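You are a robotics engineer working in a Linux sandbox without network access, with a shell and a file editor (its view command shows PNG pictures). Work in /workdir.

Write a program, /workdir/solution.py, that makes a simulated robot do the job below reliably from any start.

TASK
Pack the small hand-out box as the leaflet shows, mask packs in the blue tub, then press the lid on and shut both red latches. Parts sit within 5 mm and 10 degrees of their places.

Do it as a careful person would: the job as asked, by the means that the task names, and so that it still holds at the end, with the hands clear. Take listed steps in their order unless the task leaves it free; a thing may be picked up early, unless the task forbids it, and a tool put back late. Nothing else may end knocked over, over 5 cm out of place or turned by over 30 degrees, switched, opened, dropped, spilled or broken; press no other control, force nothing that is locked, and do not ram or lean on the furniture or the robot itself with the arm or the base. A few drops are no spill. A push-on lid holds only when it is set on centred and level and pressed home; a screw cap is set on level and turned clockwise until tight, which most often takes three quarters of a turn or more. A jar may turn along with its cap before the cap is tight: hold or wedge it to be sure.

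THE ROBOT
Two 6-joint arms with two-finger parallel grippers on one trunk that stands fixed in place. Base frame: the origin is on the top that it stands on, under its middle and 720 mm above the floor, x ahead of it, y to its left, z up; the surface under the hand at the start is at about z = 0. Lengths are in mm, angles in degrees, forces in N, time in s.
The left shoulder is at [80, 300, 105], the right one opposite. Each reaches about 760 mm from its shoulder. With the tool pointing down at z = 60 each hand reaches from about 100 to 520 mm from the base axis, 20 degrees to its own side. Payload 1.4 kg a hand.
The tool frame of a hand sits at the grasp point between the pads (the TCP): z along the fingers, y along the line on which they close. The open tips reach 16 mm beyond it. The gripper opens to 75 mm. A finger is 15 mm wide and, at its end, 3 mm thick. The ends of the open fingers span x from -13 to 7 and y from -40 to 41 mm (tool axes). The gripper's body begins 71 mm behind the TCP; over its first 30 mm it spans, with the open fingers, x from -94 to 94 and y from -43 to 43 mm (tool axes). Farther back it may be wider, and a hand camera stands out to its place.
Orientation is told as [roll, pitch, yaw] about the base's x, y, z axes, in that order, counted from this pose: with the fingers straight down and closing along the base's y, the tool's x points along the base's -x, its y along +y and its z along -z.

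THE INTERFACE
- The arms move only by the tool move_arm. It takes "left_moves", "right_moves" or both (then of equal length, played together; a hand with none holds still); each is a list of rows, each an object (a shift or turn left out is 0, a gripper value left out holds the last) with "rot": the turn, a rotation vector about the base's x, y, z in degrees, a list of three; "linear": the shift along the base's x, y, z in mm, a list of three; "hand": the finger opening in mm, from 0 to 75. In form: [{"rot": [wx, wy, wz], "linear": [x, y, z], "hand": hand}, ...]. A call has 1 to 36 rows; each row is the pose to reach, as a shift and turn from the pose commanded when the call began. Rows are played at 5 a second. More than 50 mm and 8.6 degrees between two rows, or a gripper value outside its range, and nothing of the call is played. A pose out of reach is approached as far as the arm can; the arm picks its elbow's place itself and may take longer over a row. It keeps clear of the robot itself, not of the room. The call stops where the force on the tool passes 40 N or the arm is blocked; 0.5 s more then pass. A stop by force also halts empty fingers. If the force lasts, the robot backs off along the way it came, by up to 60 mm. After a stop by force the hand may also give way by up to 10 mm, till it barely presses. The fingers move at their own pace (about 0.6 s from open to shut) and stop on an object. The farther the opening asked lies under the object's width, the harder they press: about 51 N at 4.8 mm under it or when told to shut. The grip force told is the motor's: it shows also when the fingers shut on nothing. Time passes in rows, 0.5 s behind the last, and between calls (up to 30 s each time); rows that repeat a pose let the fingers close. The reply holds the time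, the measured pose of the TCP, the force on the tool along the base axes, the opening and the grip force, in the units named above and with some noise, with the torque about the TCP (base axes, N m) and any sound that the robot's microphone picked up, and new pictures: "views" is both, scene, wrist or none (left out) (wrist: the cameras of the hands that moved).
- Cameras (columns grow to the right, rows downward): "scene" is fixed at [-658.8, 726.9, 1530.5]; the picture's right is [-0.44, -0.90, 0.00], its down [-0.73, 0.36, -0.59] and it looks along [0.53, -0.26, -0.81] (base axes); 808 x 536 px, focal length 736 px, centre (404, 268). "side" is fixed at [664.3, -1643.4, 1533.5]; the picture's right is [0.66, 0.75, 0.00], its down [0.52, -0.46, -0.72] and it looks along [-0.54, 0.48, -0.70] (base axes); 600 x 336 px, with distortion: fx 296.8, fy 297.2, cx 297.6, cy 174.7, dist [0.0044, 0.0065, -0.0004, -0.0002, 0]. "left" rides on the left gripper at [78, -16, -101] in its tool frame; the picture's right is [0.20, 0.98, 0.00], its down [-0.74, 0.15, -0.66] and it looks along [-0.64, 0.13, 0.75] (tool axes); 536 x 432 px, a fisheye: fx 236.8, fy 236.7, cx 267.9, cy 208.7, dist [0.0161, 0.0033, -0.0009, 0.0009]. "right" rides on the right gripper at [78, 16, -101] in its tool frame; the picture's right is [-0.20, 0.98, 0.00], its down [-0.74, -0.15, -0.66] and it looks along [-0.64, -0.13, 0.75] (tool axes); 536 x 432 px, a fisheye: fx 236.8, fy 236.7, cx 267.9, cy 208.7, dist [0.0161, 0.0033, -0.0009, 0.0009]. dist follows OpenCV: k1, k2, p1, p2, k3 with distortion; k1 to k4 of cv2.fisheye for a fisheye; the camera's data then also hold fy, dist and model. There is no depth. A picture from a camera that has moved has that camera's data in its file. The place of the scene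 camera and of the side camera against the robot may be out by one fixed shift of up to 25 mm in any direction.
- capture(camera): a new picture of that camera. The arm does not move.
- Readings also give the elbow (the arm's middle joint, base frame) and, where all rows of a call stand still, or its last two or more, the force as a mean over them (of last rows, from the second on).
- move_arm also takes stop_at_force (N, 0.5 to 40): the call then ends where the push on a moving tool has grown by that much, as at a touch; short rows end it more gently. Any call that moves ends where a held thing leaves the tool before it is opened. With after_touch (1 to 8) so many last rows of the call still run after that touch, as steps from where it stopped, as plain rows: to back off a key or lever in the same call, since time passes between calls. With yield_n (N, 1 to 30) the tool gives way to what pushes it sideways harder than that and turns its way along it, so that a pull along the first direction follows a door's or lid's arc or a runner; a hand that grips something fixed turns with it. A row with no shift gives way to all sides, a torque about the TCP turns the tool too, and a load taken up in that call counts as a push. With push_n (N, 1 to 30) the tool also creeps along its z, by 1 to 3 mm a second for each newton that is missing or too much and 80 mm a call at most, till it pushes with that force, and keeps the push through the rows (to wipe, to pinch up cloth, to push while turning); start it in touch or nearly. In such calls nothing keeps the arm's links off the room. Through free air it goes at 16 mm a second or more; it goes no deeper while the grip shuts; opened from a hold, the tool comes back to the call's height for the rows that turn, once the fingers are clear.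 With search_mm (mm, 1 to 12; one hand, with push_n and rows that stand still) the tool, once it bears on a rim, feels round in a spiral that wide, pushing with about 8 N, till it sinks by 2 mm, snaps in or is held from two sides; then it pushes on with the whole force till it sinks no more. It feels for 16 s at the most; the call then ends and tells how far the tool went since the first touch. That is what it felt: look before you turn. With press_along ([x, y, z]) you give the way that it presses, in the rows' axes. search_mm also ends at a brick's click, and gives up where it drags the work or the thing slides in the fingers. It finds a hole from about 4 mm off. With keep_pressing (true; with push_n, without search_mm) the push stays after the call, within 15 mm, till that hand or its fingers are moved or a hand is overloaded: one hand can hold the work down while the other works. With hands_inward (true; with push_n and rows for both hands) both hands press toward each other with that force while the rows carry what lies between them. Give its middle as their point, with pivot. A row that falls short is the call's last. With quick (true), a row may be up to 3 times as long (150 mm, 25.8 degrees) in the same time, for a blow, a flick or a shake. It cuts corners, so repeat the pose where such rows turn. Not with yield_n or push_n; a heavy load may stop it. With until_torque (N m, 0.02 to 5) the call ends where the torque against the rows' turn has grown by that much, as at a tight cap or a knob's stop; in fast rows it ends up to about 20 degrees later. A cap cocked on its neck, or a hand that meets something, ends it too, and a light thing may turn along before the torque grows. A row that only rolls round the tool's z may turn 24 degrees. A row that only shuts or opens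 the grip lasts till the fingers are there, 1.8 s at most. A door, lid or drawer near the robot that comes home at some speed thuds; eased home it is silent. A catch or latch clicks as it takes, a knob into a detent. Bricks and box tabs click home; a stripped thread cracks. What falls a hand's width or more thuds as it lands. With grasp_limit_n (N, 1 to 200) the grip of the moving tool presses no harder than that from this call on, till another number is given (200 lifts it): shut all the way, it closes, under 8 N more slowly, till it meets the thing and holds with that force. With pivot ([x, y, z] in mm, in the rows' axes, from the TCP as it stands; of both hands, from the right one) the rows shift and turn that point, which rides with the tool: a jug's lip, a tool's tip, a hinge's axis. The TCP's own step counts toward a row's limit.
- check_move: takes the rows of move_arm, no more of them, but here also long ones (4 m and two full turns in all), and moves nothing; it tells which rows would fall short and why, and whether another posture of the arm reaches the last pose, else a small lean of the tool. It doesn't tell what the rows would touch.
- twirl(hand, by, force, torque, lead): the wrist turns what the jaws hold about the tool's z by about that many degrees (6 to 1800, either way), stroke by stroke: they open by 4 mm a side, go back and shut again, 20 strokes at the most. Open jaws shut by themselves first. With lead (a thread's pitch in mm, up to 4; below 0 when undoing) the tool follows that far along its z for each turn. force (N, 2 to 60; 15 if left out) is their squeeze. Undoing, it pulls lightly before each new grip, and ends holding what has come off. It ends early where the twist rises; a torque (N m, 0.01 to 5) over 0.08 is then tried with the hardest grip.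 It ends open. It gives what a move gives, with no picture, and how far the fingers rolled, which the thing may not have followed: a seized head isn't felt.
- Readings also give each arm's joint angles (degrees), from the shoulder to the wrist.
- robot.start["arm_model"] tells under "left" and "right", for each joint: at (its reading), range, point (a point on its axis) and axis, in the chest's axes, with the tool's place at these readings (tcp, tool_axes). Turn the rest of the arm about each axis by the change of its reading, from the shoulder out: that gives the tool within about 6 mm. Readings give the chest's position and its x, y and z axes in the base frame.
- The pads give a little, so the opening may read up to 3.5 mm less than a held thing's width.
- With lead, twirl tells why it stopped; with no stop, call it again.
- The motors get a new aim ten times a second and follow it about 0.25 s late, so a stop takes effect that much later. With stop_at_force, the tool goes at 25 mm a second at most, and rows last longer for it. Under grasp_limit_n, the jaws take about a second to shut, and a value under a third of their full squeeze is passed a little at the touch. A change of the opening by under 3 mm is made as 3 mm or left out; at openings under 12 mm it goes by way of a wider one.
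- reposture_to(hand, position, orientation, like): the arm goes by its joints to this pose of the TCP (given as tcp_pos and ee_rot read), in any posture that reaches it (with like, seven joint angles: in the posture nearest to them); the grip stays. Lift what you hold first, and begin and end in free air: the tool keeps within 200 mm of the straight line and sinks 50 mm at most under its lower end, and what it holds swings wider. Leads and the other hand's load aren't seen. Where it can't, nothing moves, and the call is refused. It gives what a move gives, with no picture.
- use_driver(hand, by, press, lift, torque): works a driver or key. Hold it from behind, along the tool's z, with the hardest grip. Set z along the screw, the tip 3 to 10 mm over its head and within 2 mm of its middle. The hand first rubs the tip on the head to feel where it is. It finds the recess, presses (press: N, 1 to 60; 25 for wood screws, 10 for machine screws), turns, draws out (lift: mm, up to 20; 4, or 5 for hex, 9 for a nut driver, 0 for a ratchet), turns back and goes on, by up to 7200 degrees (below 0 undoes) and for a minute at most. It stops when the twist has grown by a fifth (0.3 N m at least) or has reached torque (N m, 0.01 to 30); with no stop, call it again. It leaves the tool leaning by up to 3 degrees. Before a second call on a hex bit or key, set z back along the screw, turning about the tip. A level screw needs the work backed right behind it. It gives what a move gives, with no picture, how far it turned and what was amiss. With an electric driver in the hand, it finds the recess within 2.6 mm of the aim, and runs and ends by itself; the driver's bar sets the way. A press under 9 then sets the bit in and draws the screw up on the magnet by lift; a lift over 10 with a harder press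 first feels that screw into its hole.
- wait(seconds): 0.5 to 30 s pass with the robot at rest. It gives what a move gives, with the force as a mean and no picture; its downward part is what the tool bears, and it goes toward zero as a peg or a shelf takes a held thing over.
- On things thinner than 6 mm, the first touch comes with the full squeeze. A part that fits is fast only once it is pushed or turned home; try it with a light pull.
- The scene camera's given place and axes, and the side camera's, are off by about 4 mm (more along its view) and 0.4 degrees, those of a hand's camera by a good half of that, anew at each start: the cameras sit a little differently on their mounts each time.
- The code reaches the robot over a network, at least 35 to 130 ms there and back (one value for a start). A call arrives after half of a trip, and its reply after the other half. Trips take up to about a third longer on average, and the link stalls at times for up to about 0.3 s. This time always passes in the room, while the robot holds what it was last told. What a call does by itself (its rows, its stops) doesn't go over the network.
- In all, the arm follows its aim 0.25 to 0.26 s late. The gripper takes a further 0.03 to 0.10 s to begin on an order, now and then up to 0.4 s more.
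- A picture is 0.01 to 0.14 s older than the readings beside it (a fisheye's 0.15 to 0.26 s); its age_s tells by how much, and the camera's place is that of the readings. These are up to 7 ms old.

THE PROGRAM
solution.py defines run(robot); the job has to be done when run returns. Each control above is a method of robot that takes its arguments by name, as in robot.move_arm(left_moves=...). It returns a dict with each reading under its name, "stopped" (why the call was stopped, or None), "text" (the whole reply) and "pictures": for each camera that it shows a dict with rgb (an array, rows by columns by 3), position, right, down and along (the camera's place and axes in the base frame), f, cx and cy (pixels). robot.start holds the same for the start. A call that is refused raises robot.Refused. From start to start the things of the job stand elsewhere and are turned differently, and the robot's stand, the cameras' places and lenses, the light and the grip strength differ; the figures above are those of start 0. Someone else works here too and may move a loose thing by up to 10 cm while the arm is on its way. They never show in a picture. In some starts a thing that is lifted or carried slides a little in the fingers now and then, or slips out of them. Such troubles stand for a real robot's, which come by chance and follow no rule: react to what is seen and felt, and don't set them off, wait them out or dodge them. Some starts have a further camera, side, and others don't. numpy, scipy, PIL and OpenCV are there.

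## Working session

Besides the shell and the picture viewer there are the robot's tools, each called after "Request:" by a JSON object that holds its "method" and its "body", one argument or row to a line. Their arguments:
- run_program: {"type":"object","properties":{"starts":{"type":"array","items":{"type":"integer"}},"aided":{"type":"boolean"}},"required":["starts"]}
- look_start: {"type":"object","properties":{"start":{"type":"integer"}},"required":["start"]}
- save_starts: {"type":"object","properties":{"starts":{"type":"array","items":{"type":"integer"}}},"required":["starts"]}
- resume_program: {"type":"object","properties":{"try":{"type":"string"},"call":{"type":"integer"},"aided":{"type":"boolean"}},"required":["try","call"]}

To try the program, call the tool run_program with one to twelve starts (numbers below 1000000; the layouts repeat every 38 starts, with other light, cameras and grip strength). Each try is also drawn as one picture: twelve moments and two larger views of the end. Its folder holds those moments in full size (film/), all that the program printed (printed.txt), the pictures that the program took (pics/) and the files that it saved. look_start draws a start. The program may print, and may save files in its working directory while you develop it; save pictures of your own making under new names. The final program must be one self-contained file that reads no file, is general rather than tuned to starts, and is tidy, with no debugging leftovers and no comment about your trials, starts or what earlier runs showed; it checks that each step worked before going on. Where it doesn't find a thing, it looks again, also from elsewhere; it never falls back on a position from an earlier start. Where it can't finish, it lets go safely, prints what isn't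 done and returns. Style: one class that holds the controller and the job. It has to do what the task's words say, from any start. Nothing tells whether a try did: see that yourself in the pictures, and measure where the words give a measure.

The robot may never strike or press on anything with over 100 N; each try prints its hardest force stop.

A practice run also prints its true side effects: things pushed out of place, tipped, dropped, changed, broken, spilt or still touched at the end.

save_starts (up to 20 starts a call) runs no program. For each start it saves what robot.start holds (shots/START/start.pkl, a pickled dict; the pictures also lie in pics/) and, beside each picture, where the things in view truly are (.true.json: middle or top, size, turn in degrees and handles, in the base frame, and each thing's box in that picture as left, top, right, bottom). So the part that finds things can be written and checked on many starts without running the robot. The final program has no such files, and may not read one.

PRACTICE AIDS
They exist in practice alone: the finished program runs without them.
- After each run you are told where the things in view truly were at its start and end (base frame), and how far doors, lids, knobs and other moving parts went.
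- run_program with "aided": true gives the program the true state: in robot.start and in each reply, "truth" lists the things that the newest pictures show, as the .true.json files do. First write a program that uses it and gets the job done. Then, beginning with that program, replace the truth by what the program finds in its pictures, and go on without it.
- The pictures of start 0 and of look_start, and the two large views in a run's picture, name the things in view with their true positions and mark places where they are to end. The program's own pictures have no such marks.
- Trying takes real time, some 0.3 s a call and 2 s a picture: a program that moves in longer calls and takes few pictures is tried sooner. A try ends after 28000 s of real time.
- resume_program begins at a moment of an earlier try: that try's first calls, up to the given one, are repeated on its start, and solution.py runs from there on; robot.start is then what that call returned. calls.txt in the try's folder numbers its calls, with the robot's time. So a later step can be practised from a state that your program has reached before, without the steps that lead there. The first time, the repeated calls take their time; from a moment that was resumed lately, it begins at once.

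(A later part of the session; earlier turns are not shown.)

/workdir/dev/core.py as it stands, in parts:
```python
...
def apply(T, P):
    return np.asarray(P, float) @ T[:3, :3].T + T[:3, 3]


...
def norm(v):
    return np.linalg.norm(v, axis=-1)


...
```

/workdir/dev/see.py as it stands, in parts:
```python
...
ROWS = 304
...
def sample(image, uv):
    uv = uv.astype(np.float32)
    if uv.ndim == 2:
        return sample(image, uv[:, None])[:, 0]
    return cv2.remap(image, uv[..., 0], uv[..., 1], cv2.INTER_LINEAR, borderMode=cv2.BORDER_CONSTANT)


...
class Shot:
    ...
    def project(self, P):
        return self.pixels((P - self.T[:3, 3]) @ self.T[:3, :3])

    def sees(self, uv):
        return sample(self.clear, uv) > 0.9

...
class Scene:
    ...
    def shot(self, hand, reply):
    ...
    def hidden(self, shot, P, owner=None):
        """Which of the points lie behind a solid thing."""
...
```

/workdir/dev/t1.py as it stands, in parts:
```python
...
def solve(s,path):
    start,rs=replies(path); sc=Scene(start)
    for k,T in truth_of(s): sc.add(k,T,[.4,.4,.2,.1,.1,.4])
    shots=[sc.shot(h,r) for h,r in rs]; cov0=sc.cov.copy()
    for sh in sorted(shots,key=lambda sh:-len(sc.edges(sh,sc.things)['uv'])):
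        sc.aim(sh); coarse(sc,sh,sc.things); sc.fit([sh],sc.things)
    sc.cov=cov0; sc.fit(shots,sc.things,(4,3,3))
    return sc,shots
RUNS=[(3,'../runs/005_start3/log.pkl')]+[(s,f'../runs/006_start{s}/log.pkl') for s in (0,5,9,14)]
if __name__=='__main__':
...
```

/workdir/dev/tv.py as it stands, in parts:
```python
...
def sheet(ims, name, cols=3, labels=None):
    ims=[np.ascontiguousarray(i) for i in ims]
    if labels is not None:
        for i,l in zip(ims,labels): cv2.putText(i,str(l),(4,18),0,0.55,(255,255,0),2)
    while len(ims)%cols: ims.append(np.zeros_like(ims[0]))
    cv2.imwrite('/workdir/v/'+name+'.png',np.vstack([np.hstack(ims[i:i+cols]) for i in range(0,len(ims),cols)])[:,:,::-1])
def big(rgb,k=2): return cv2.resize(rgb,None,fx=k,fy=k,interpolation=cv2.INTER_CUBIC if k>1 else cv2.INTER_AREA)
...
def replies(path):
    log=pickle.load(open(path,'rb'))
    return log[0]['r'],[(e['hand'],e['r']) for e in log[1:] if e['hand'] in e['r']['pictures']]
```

View /workdir/v/a.png

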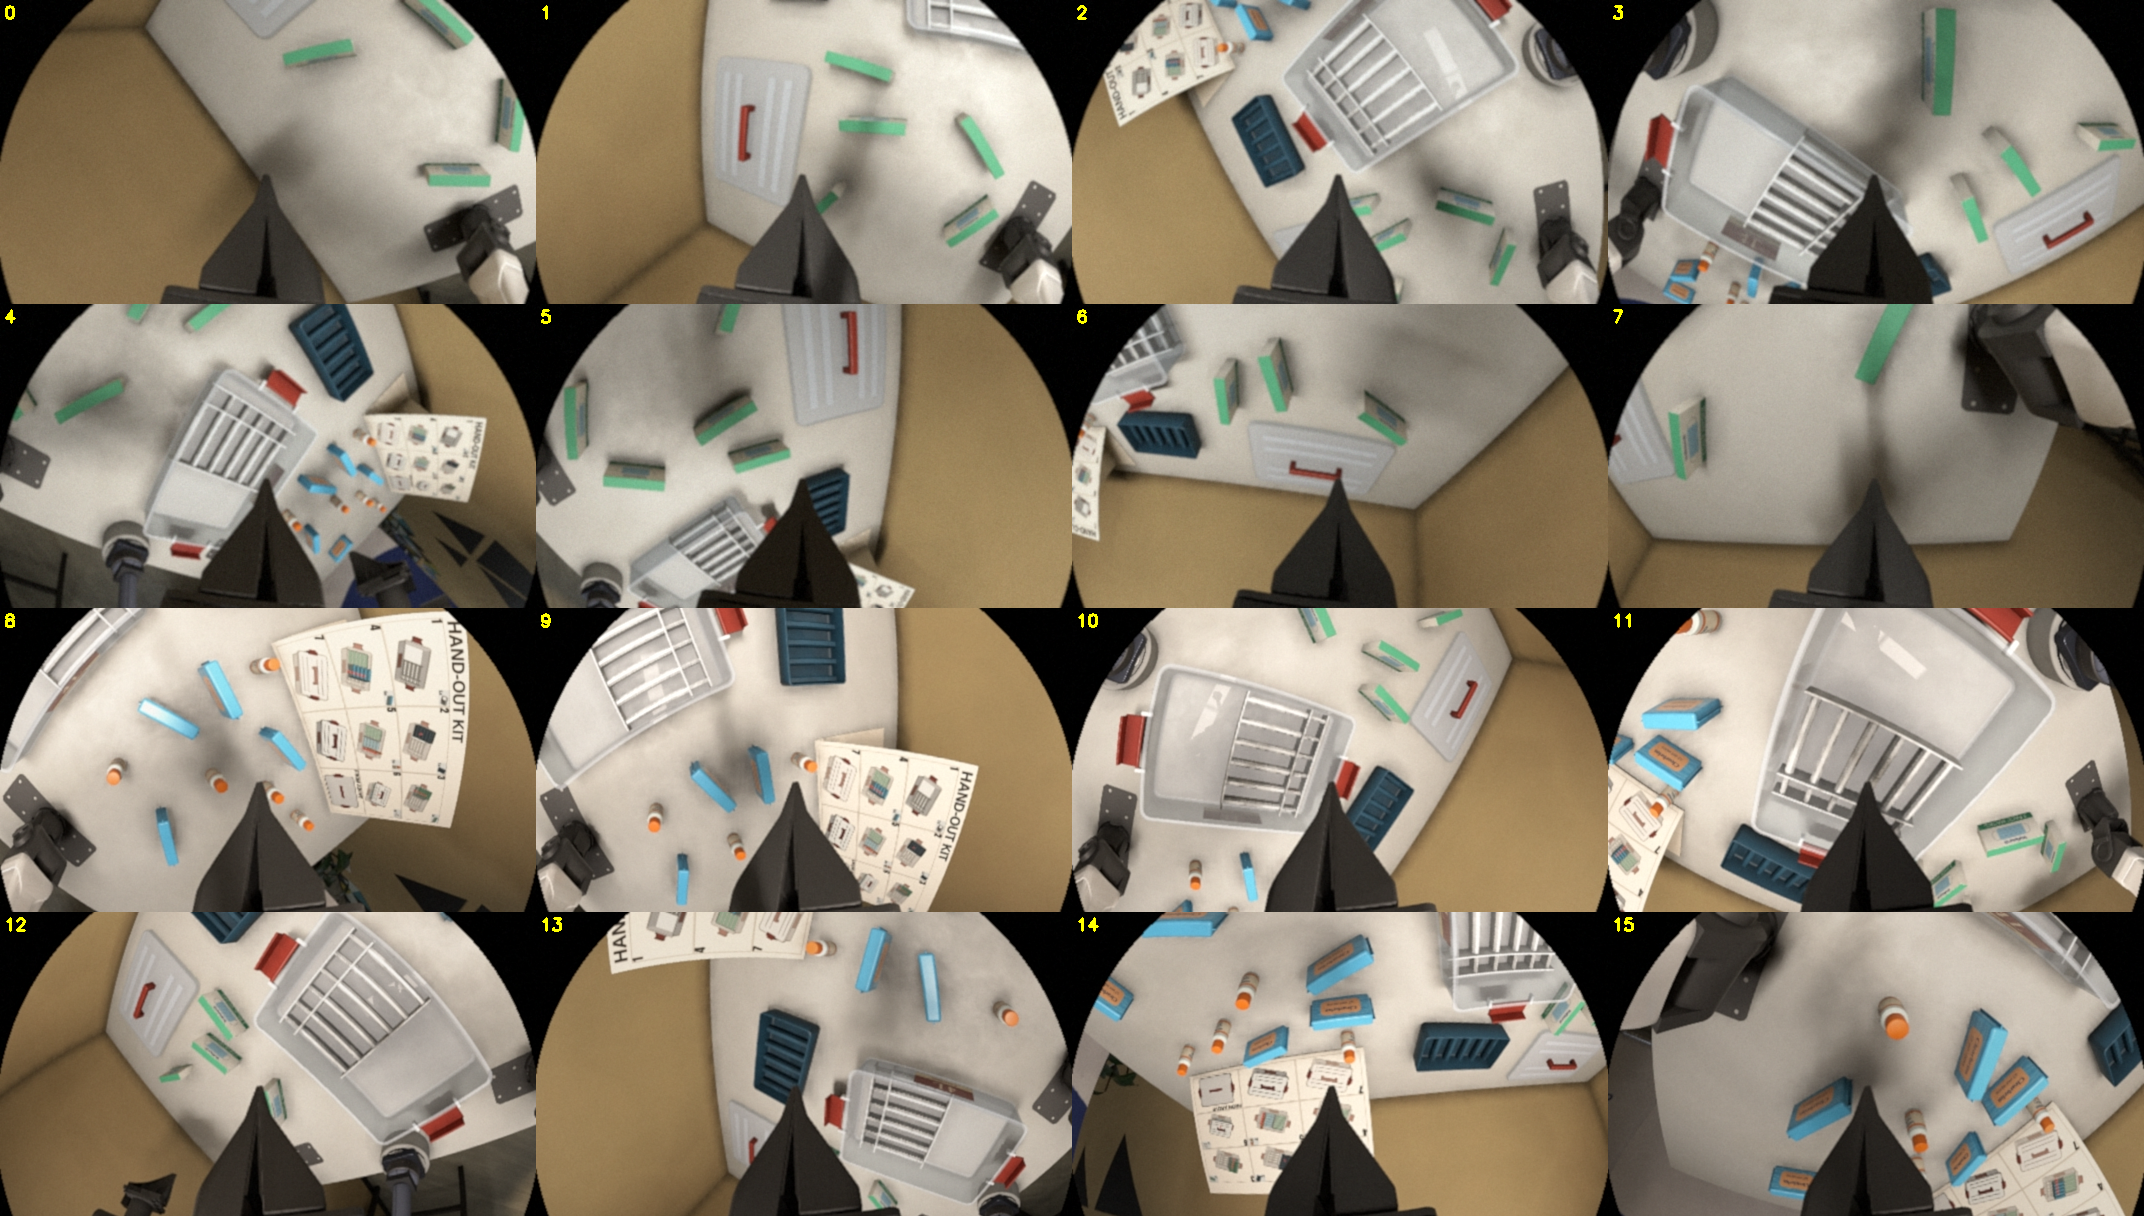

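```bash
cd /workdir/dev; cat > a.py <<'E'
from tv import *
start,rs=replies('../runs/005_start3/log.pkl')
print(len(rs))
sheet([big(r['pictures'][h]['rgb'][:ROWS],0.6) for h,r in rs],'a',6,range(len(rs)))
E
python3 a.py
```

```text
29
```

View /workdir/v/a.png

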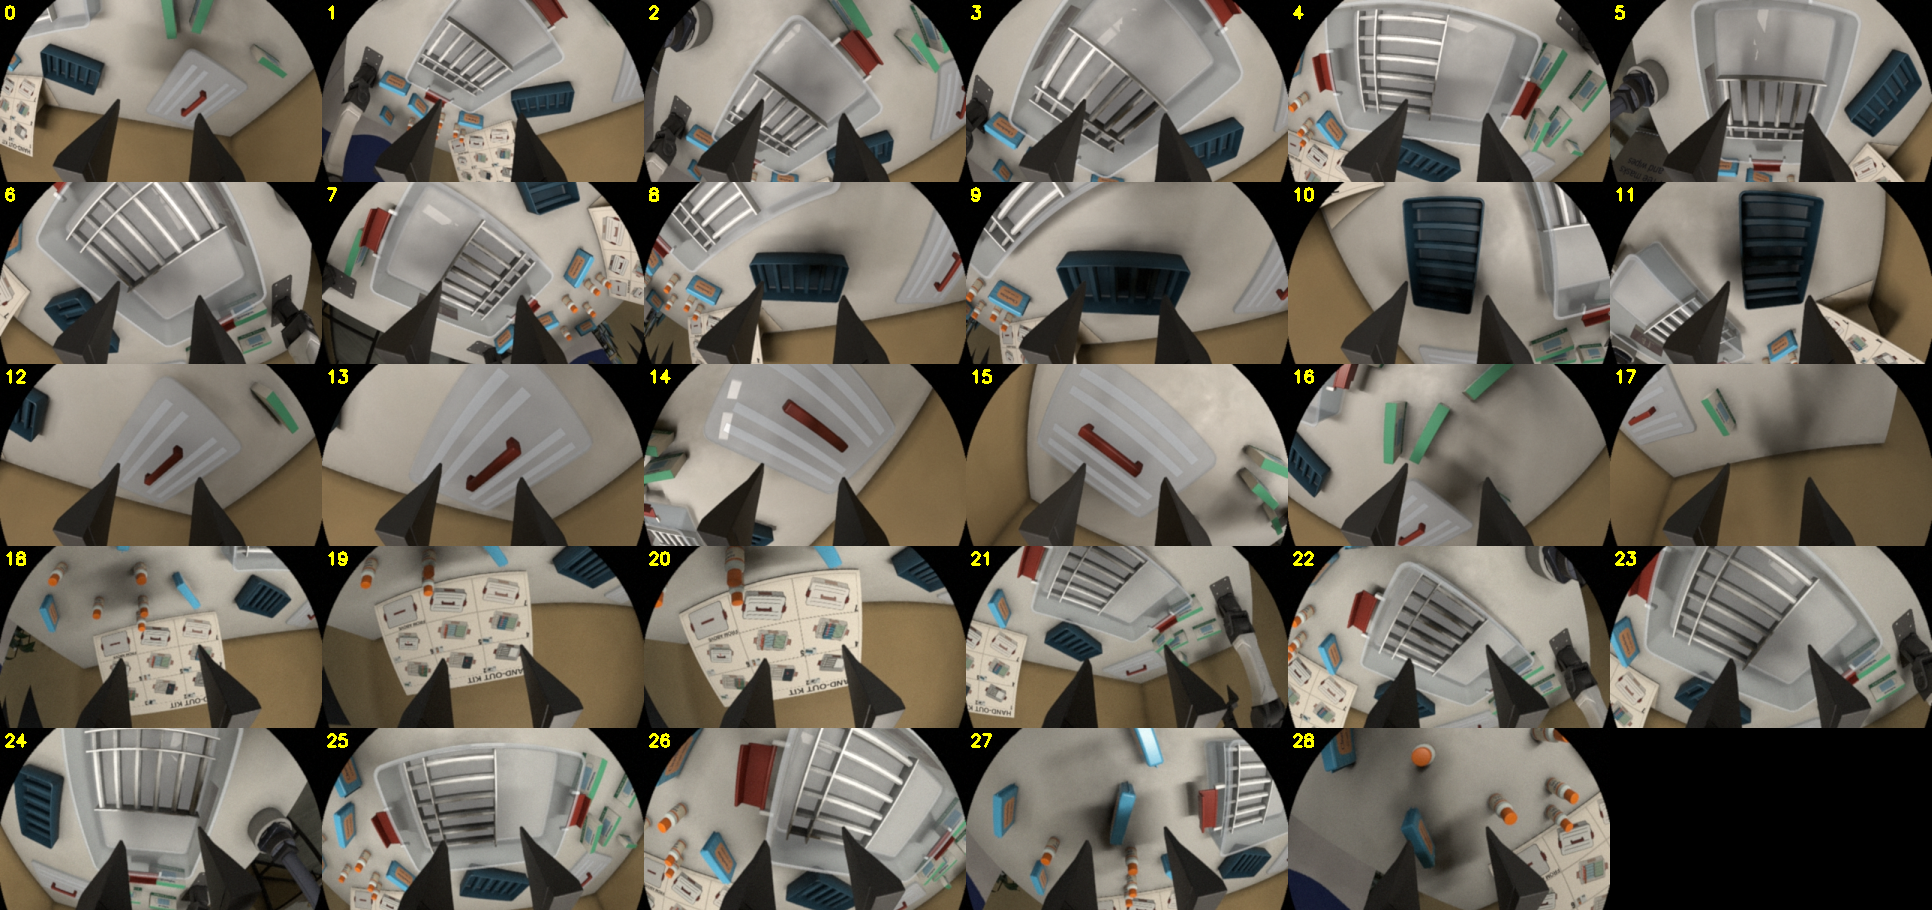

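```bash
cd /workdir/dev; cat >> tv.py <<'E'
def ortho(shot,F,u,v,o,ur,vr,k=3,grid=20,g=1.0,src=None):
    U,V=np.meshgrid(np.arange(ur[0],ur[1],1/k),np.arange(vr[1],vr[0],-1/k))
    P=np.array(o)+U[...,None]*np.array(u)+V[...,None]*np.array(v)
    uv=shot.project(apply(F,P)).astype(np.float32); im=cv2.remap(shot.rgb if src is None else src,uv[...,0],uv[...,1],cv2.INTER_CUBIC)
    im=(255*(im/255.)**g).astype(np.uint8)
    for a in np.arange(np.ceil(ur[0]/grid)*grid,ur[1],grid):
        cv2.putText(im,str(int(a)),(int((a-ur[0])*k)-10,12),0,0.35,(255,255,0),1)
        for b in np.arange(np.ceil(vr[0]/grid)*grid,vr[1],grid):
            cv2.circle(im,(int((a-ur[0])*k),int((vr[1]-b)*k)),1,(0,255,255),-1); cv2.putText(im,str(int(b)),(0,int((vr[1]-b)*k)+4),0,0.35,(255,255,0),1)
    return im
E
cat > a.py <<'E'
from t1 import *
sc,shots=solve(*RUNS[0])
pickle.dump((sc,shots),open('s3.pkl','wb'))
sheet([ortho(shots[i],np.eye(4),(1,0,0),(0,1,0),(0,0,5),(400,800),(200,600),k=2,grid=50,g=1.5) for i in (12,13,14,15)],'a',2)
E
python3 a.py
```

```text
(no output)
```

View /workdir/v/a.png

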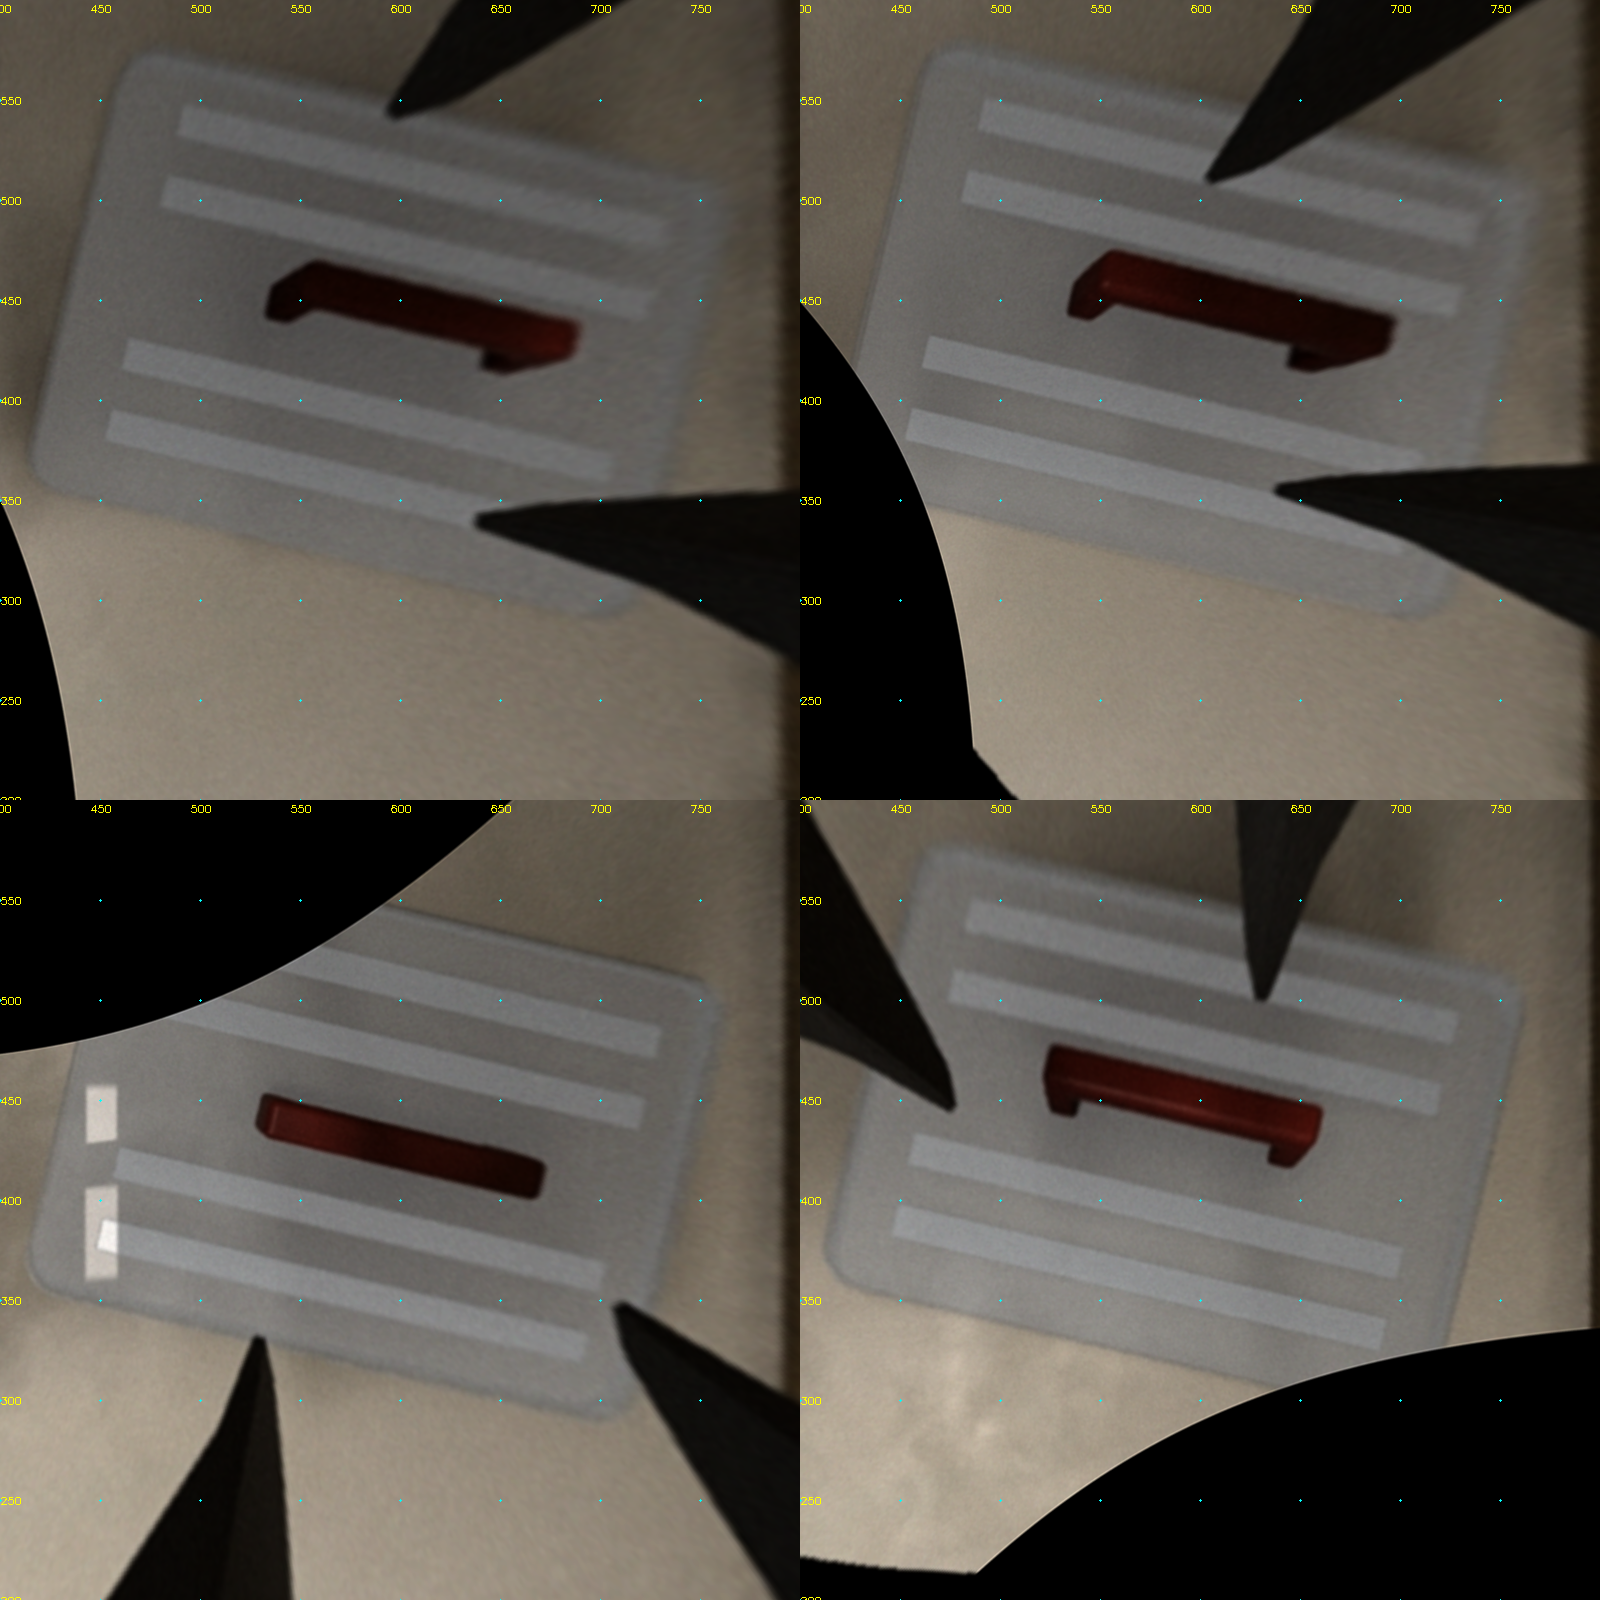

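```bash
cd /workdir/dev; cat > a.py <<'E'
from t1 import *
rng=np.random.default_rng(0)
regs={'mask':('mask',(-44,44,-5,5,56,56)),'wipes':('wipes',(-40,40,-6,6,56,56)),'cap':('bottle',(-4,4,-4,4,60,64)),'tub':('tub',(-40,40,-80,80,30,30)),'latch':('box',(168,184,-25,25,55,56))}
for s,path in RUNS:
    sc,shots=solve(s,path)
    for name,(kind,b) in regs.items():
        out=[]
        for sh in shots:
            for t in sc.things:
                if t.kind!=kind: continue
                P=apply(t.T,rng.uniform(b[::2],b[1::2],(30,3)))
                if norm(P[0]-sh.T[:3,3])>520: continue
                uv=sh.project(P); k=sh.sees(uv)&~sc.hidden(sh,P,sc.things.index(t))
                if k.any(): out.append(np.c_[[sample(m,uv[k]) for m in (sh.R,sh.G,sh.B)]].T)
        c=np.vstack(out); Y=c.mean(1); R,G_,B=(c/(Y[:,None]+0.05)).T
        f=lambda v:np.percentile(v,[3,20,50,80,97])
        print(s,name.ljust(6),'Y',f(Y),'R-G',f(R-G_),'G-B',f(G_-B))
E
python3 a.py
```

```text
3 mask   Y [0.45 0.57 0.7  0.76 0.81] R-G [-0.61 -0.58 -0.54 -0.46 -0.3 ] G-B [0.17 0.23 0.27 0.29 0.32]
3 wipes  Y [0.35 0.85 0.97 1.02 1.06] R-G [-0.53 -0.5  -0.46 -0.39 -0.26] G-B [-0.28 -0.27 -0.24 -0.2  -0.12]
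3 cap    Y [0.28 0.59 0.7  0.77 0.83] R-G [0.64 0.73 0.76 0.82 0.89] G-B [0.34 0.46 0.51 0.57 0.67]
3 tub    Y [0.05 0.16 0.26 0.34 0.41] R-G [-0.41 -0.35 -0.32 -0.24 -0.11] G-B [-0.27 -0.24 -0.21 -0.17 -0.04]Traceback (most recent call last):
  File "/workdir/dev/a.py", line 15, in <module>
    c=np.vstack(out); Y=c.mean(1); R,G_,B=(c/(Y[:,None]+0.05)).T
    return _nx.concatenate(arrs, 0, dtype=dtype, casting=casting)
           ~~~~~~~~~~~~~~~^^^^^^^^^^^^^^^^^^^^^^^^^^^^^^^^^^^^^^^
ValueError: need at least one array to concatenate
```

```bash
cd /workdir/dev; sed -i 's/(168,184,-25,25,55,56)/(168,184,-25,25,60,62)/; s/k=sh.sees(uv)&~sc.hidden(sh,P,sc.things.index(t))/k=sh.sees(uv)\&(~sc.hidden(sh,P,sc.things.index(t))|(name=="latch"))/' a.py; python3 a.py
```

```text
3 mask   Y [0.45 0.57 0.7  0.76 0.81] R-G [-0.61 -0.58 -0.54 -0.46 -0.3 ] G-B [0.17 0.23 0.27 0.29 0.32]
3 wipes  Y [0.35 0.85 0.97 1.02 1.06] R-G [-0.53 -0.5  -0.46 -0.39 -0.26] G-B [-0.28 -0.27 -0.24 -0.2  -0.12]
3 cap    Y [0.28 0.59 0.7  0.77 0.83] R-G [0.64 0.73 0.76 0.82 0.89] G-B [0.34 0.46 0.51 0.57 0.67]
3 tub    Y [0.05 0.16 0.26 0.34 0.41] R-G [-0.41 -0.35 -0.32 -0.24 -0.11] G-B [-0.27 -0.24 -0.21 -0.17 -0.04]
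3 latch  Y [0.2  0.27 0.36 0.45 0.62] R-G [0.43 0.83 0.92 1.04 1.16] G-B [0.02 0.08 0.1  0.12 0.15]
0 mask   Y [0.26 0.57 0.66 0.68 0.77] R-G [-0.63 -0.61 -0.58 -0.56 -0.52] G-B [0.25 0.26 0.27 0.28 0.35]
0 wipes  Y [0.57 0.8  0.9  1.   1.19] R-G [-0.53 -0.5  -0.48 -0.42 -0.24] G-B [-0.29 -0.27 -0.26 -0.23 -0.15]
0 cap    Y [0.34 0.74 0.83 0.88 0.96] R-G [0.6  0.65 0.7  0.77 0.83] G-B [0.41 0.48 0.53 0.58 0.63]
0 tub    Y [0.13 0.18 0.31 0.37 0.44] R-G [-0.42 -0.35 -0.29 -0.24 -0.21] G-B [-0.29 -0.24 -0.21 -0.19 -0.17]
0 latch  Y [0.2  0.33 0.39 0.44 0.48] R-G [0.72 0.79 0.92 0.98 1.18] G-B [0.05 0.07 0.09 0.1  0.13]
5 mask   Y [0.43 0.59 0.74 0.82 0.91] R-G [-0.6  -0.57 -0.53 -0.49 -0.46] G-B [0.2  0.22 0.24 0.26 0.28]
5 wipes  Y [0.62 0.78 0.94 1.01 1.13] R-G [-0.51 -0.48 -0.46 -0.41 -0.19] G-B [-0.27 -0.25 -0.22 -0.19 -0.12]
5 cap    Y [0.61 0.72 0.78 0.84 0.95] R-G [0.3  0.41 0.49 0.64 0.7 ] G-B [0.2  0.38 0.43 0.5  0.55]
5 tub    Y [0.15 0.23 0.31 0.38 0.44] R-G [-0.37 -0.33 -0.3  -0.26 -0.2 ] G-B [-0.25 -0.23 -0.21 -0.19 -0.15]
5 latch  Y [0.27 0.36 0.45 0.49 0.62] R-G [0.62 0.9  0.96 1.   1.1 ] G-B [0.07 0.09 0.1  0.11 0.13]
9 mask   Y [0.28 0.54 0.71 0.77 0.9 ] R-G [-0.65 -0.62 -0.59 -0.53 -0.5 ] G-B [0.21 0.24 0.26 0.28 0.36]
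9 wipes  Y [0.44 0.71 0.88 0.95 1.01] R-G [-0.52 -0.51 -0.49 -0.46 -0.36] G-B [-0.29 -0.27 -0.26 -0.25 -0.2 ]
9 cap    Y [0.61 0.7  0.79 0.83 0.9 ] R-G [0.65 0.73 0.75 0.78 0.8 ] G-B [0.4  0.49 0.53 0.57 0.62]
9 tub    Y [0.14 0.2  0.31 0.38 0.44] R-G [-0.42 -0.34 -0.3  -0.24 -0.18] G-B [-0.3  -0.25 -0.22 -0.19 -0.15]
9 latch  Y [0.19 0.25 0.39 0.43 0.48] R-G [0.77 0.81 0.9  1.02 1.15] G-B [0.04 0.06 0.07 0.1  0.13]
14 mask   Y [0.64 0.68 0.7  0.72 0.74] R-G [-0.61 -0.6  -0.58 -0.55 -0.51] G-B [0.23 0.25 0.26 0.26 0.28]
14 wipes  Y [0.62 0.86 0.94 1.01 1.24] R-G [-0.52 -0.5  -0.48 -0.43 -0.21] G-B [-0.28 -0.27 -0.25 -0.23 -0.14]
14 cap    Y [0.64 0.71 0.79 0.85 0.95] R-G [0.56 0.66 0.72 0.77 0.81] G-B [0.41 0.48 0.52 0.57 0.62]
14 tub    Y [0.14 0.18 0.31 0.39 0.88] R-G [-0.43 -0.37 -0.29 -0.22 -0.05] G-B [-0.29 -0.24 -0.21 -0.17 -0.08]
14 latch  Y [0.21 0.39 0.47 0.55 0.76] R-G [0.37 0.59 0.77 0.91 1.07] G-B [0.01 0.03 0.06 0.09 0.11]
```

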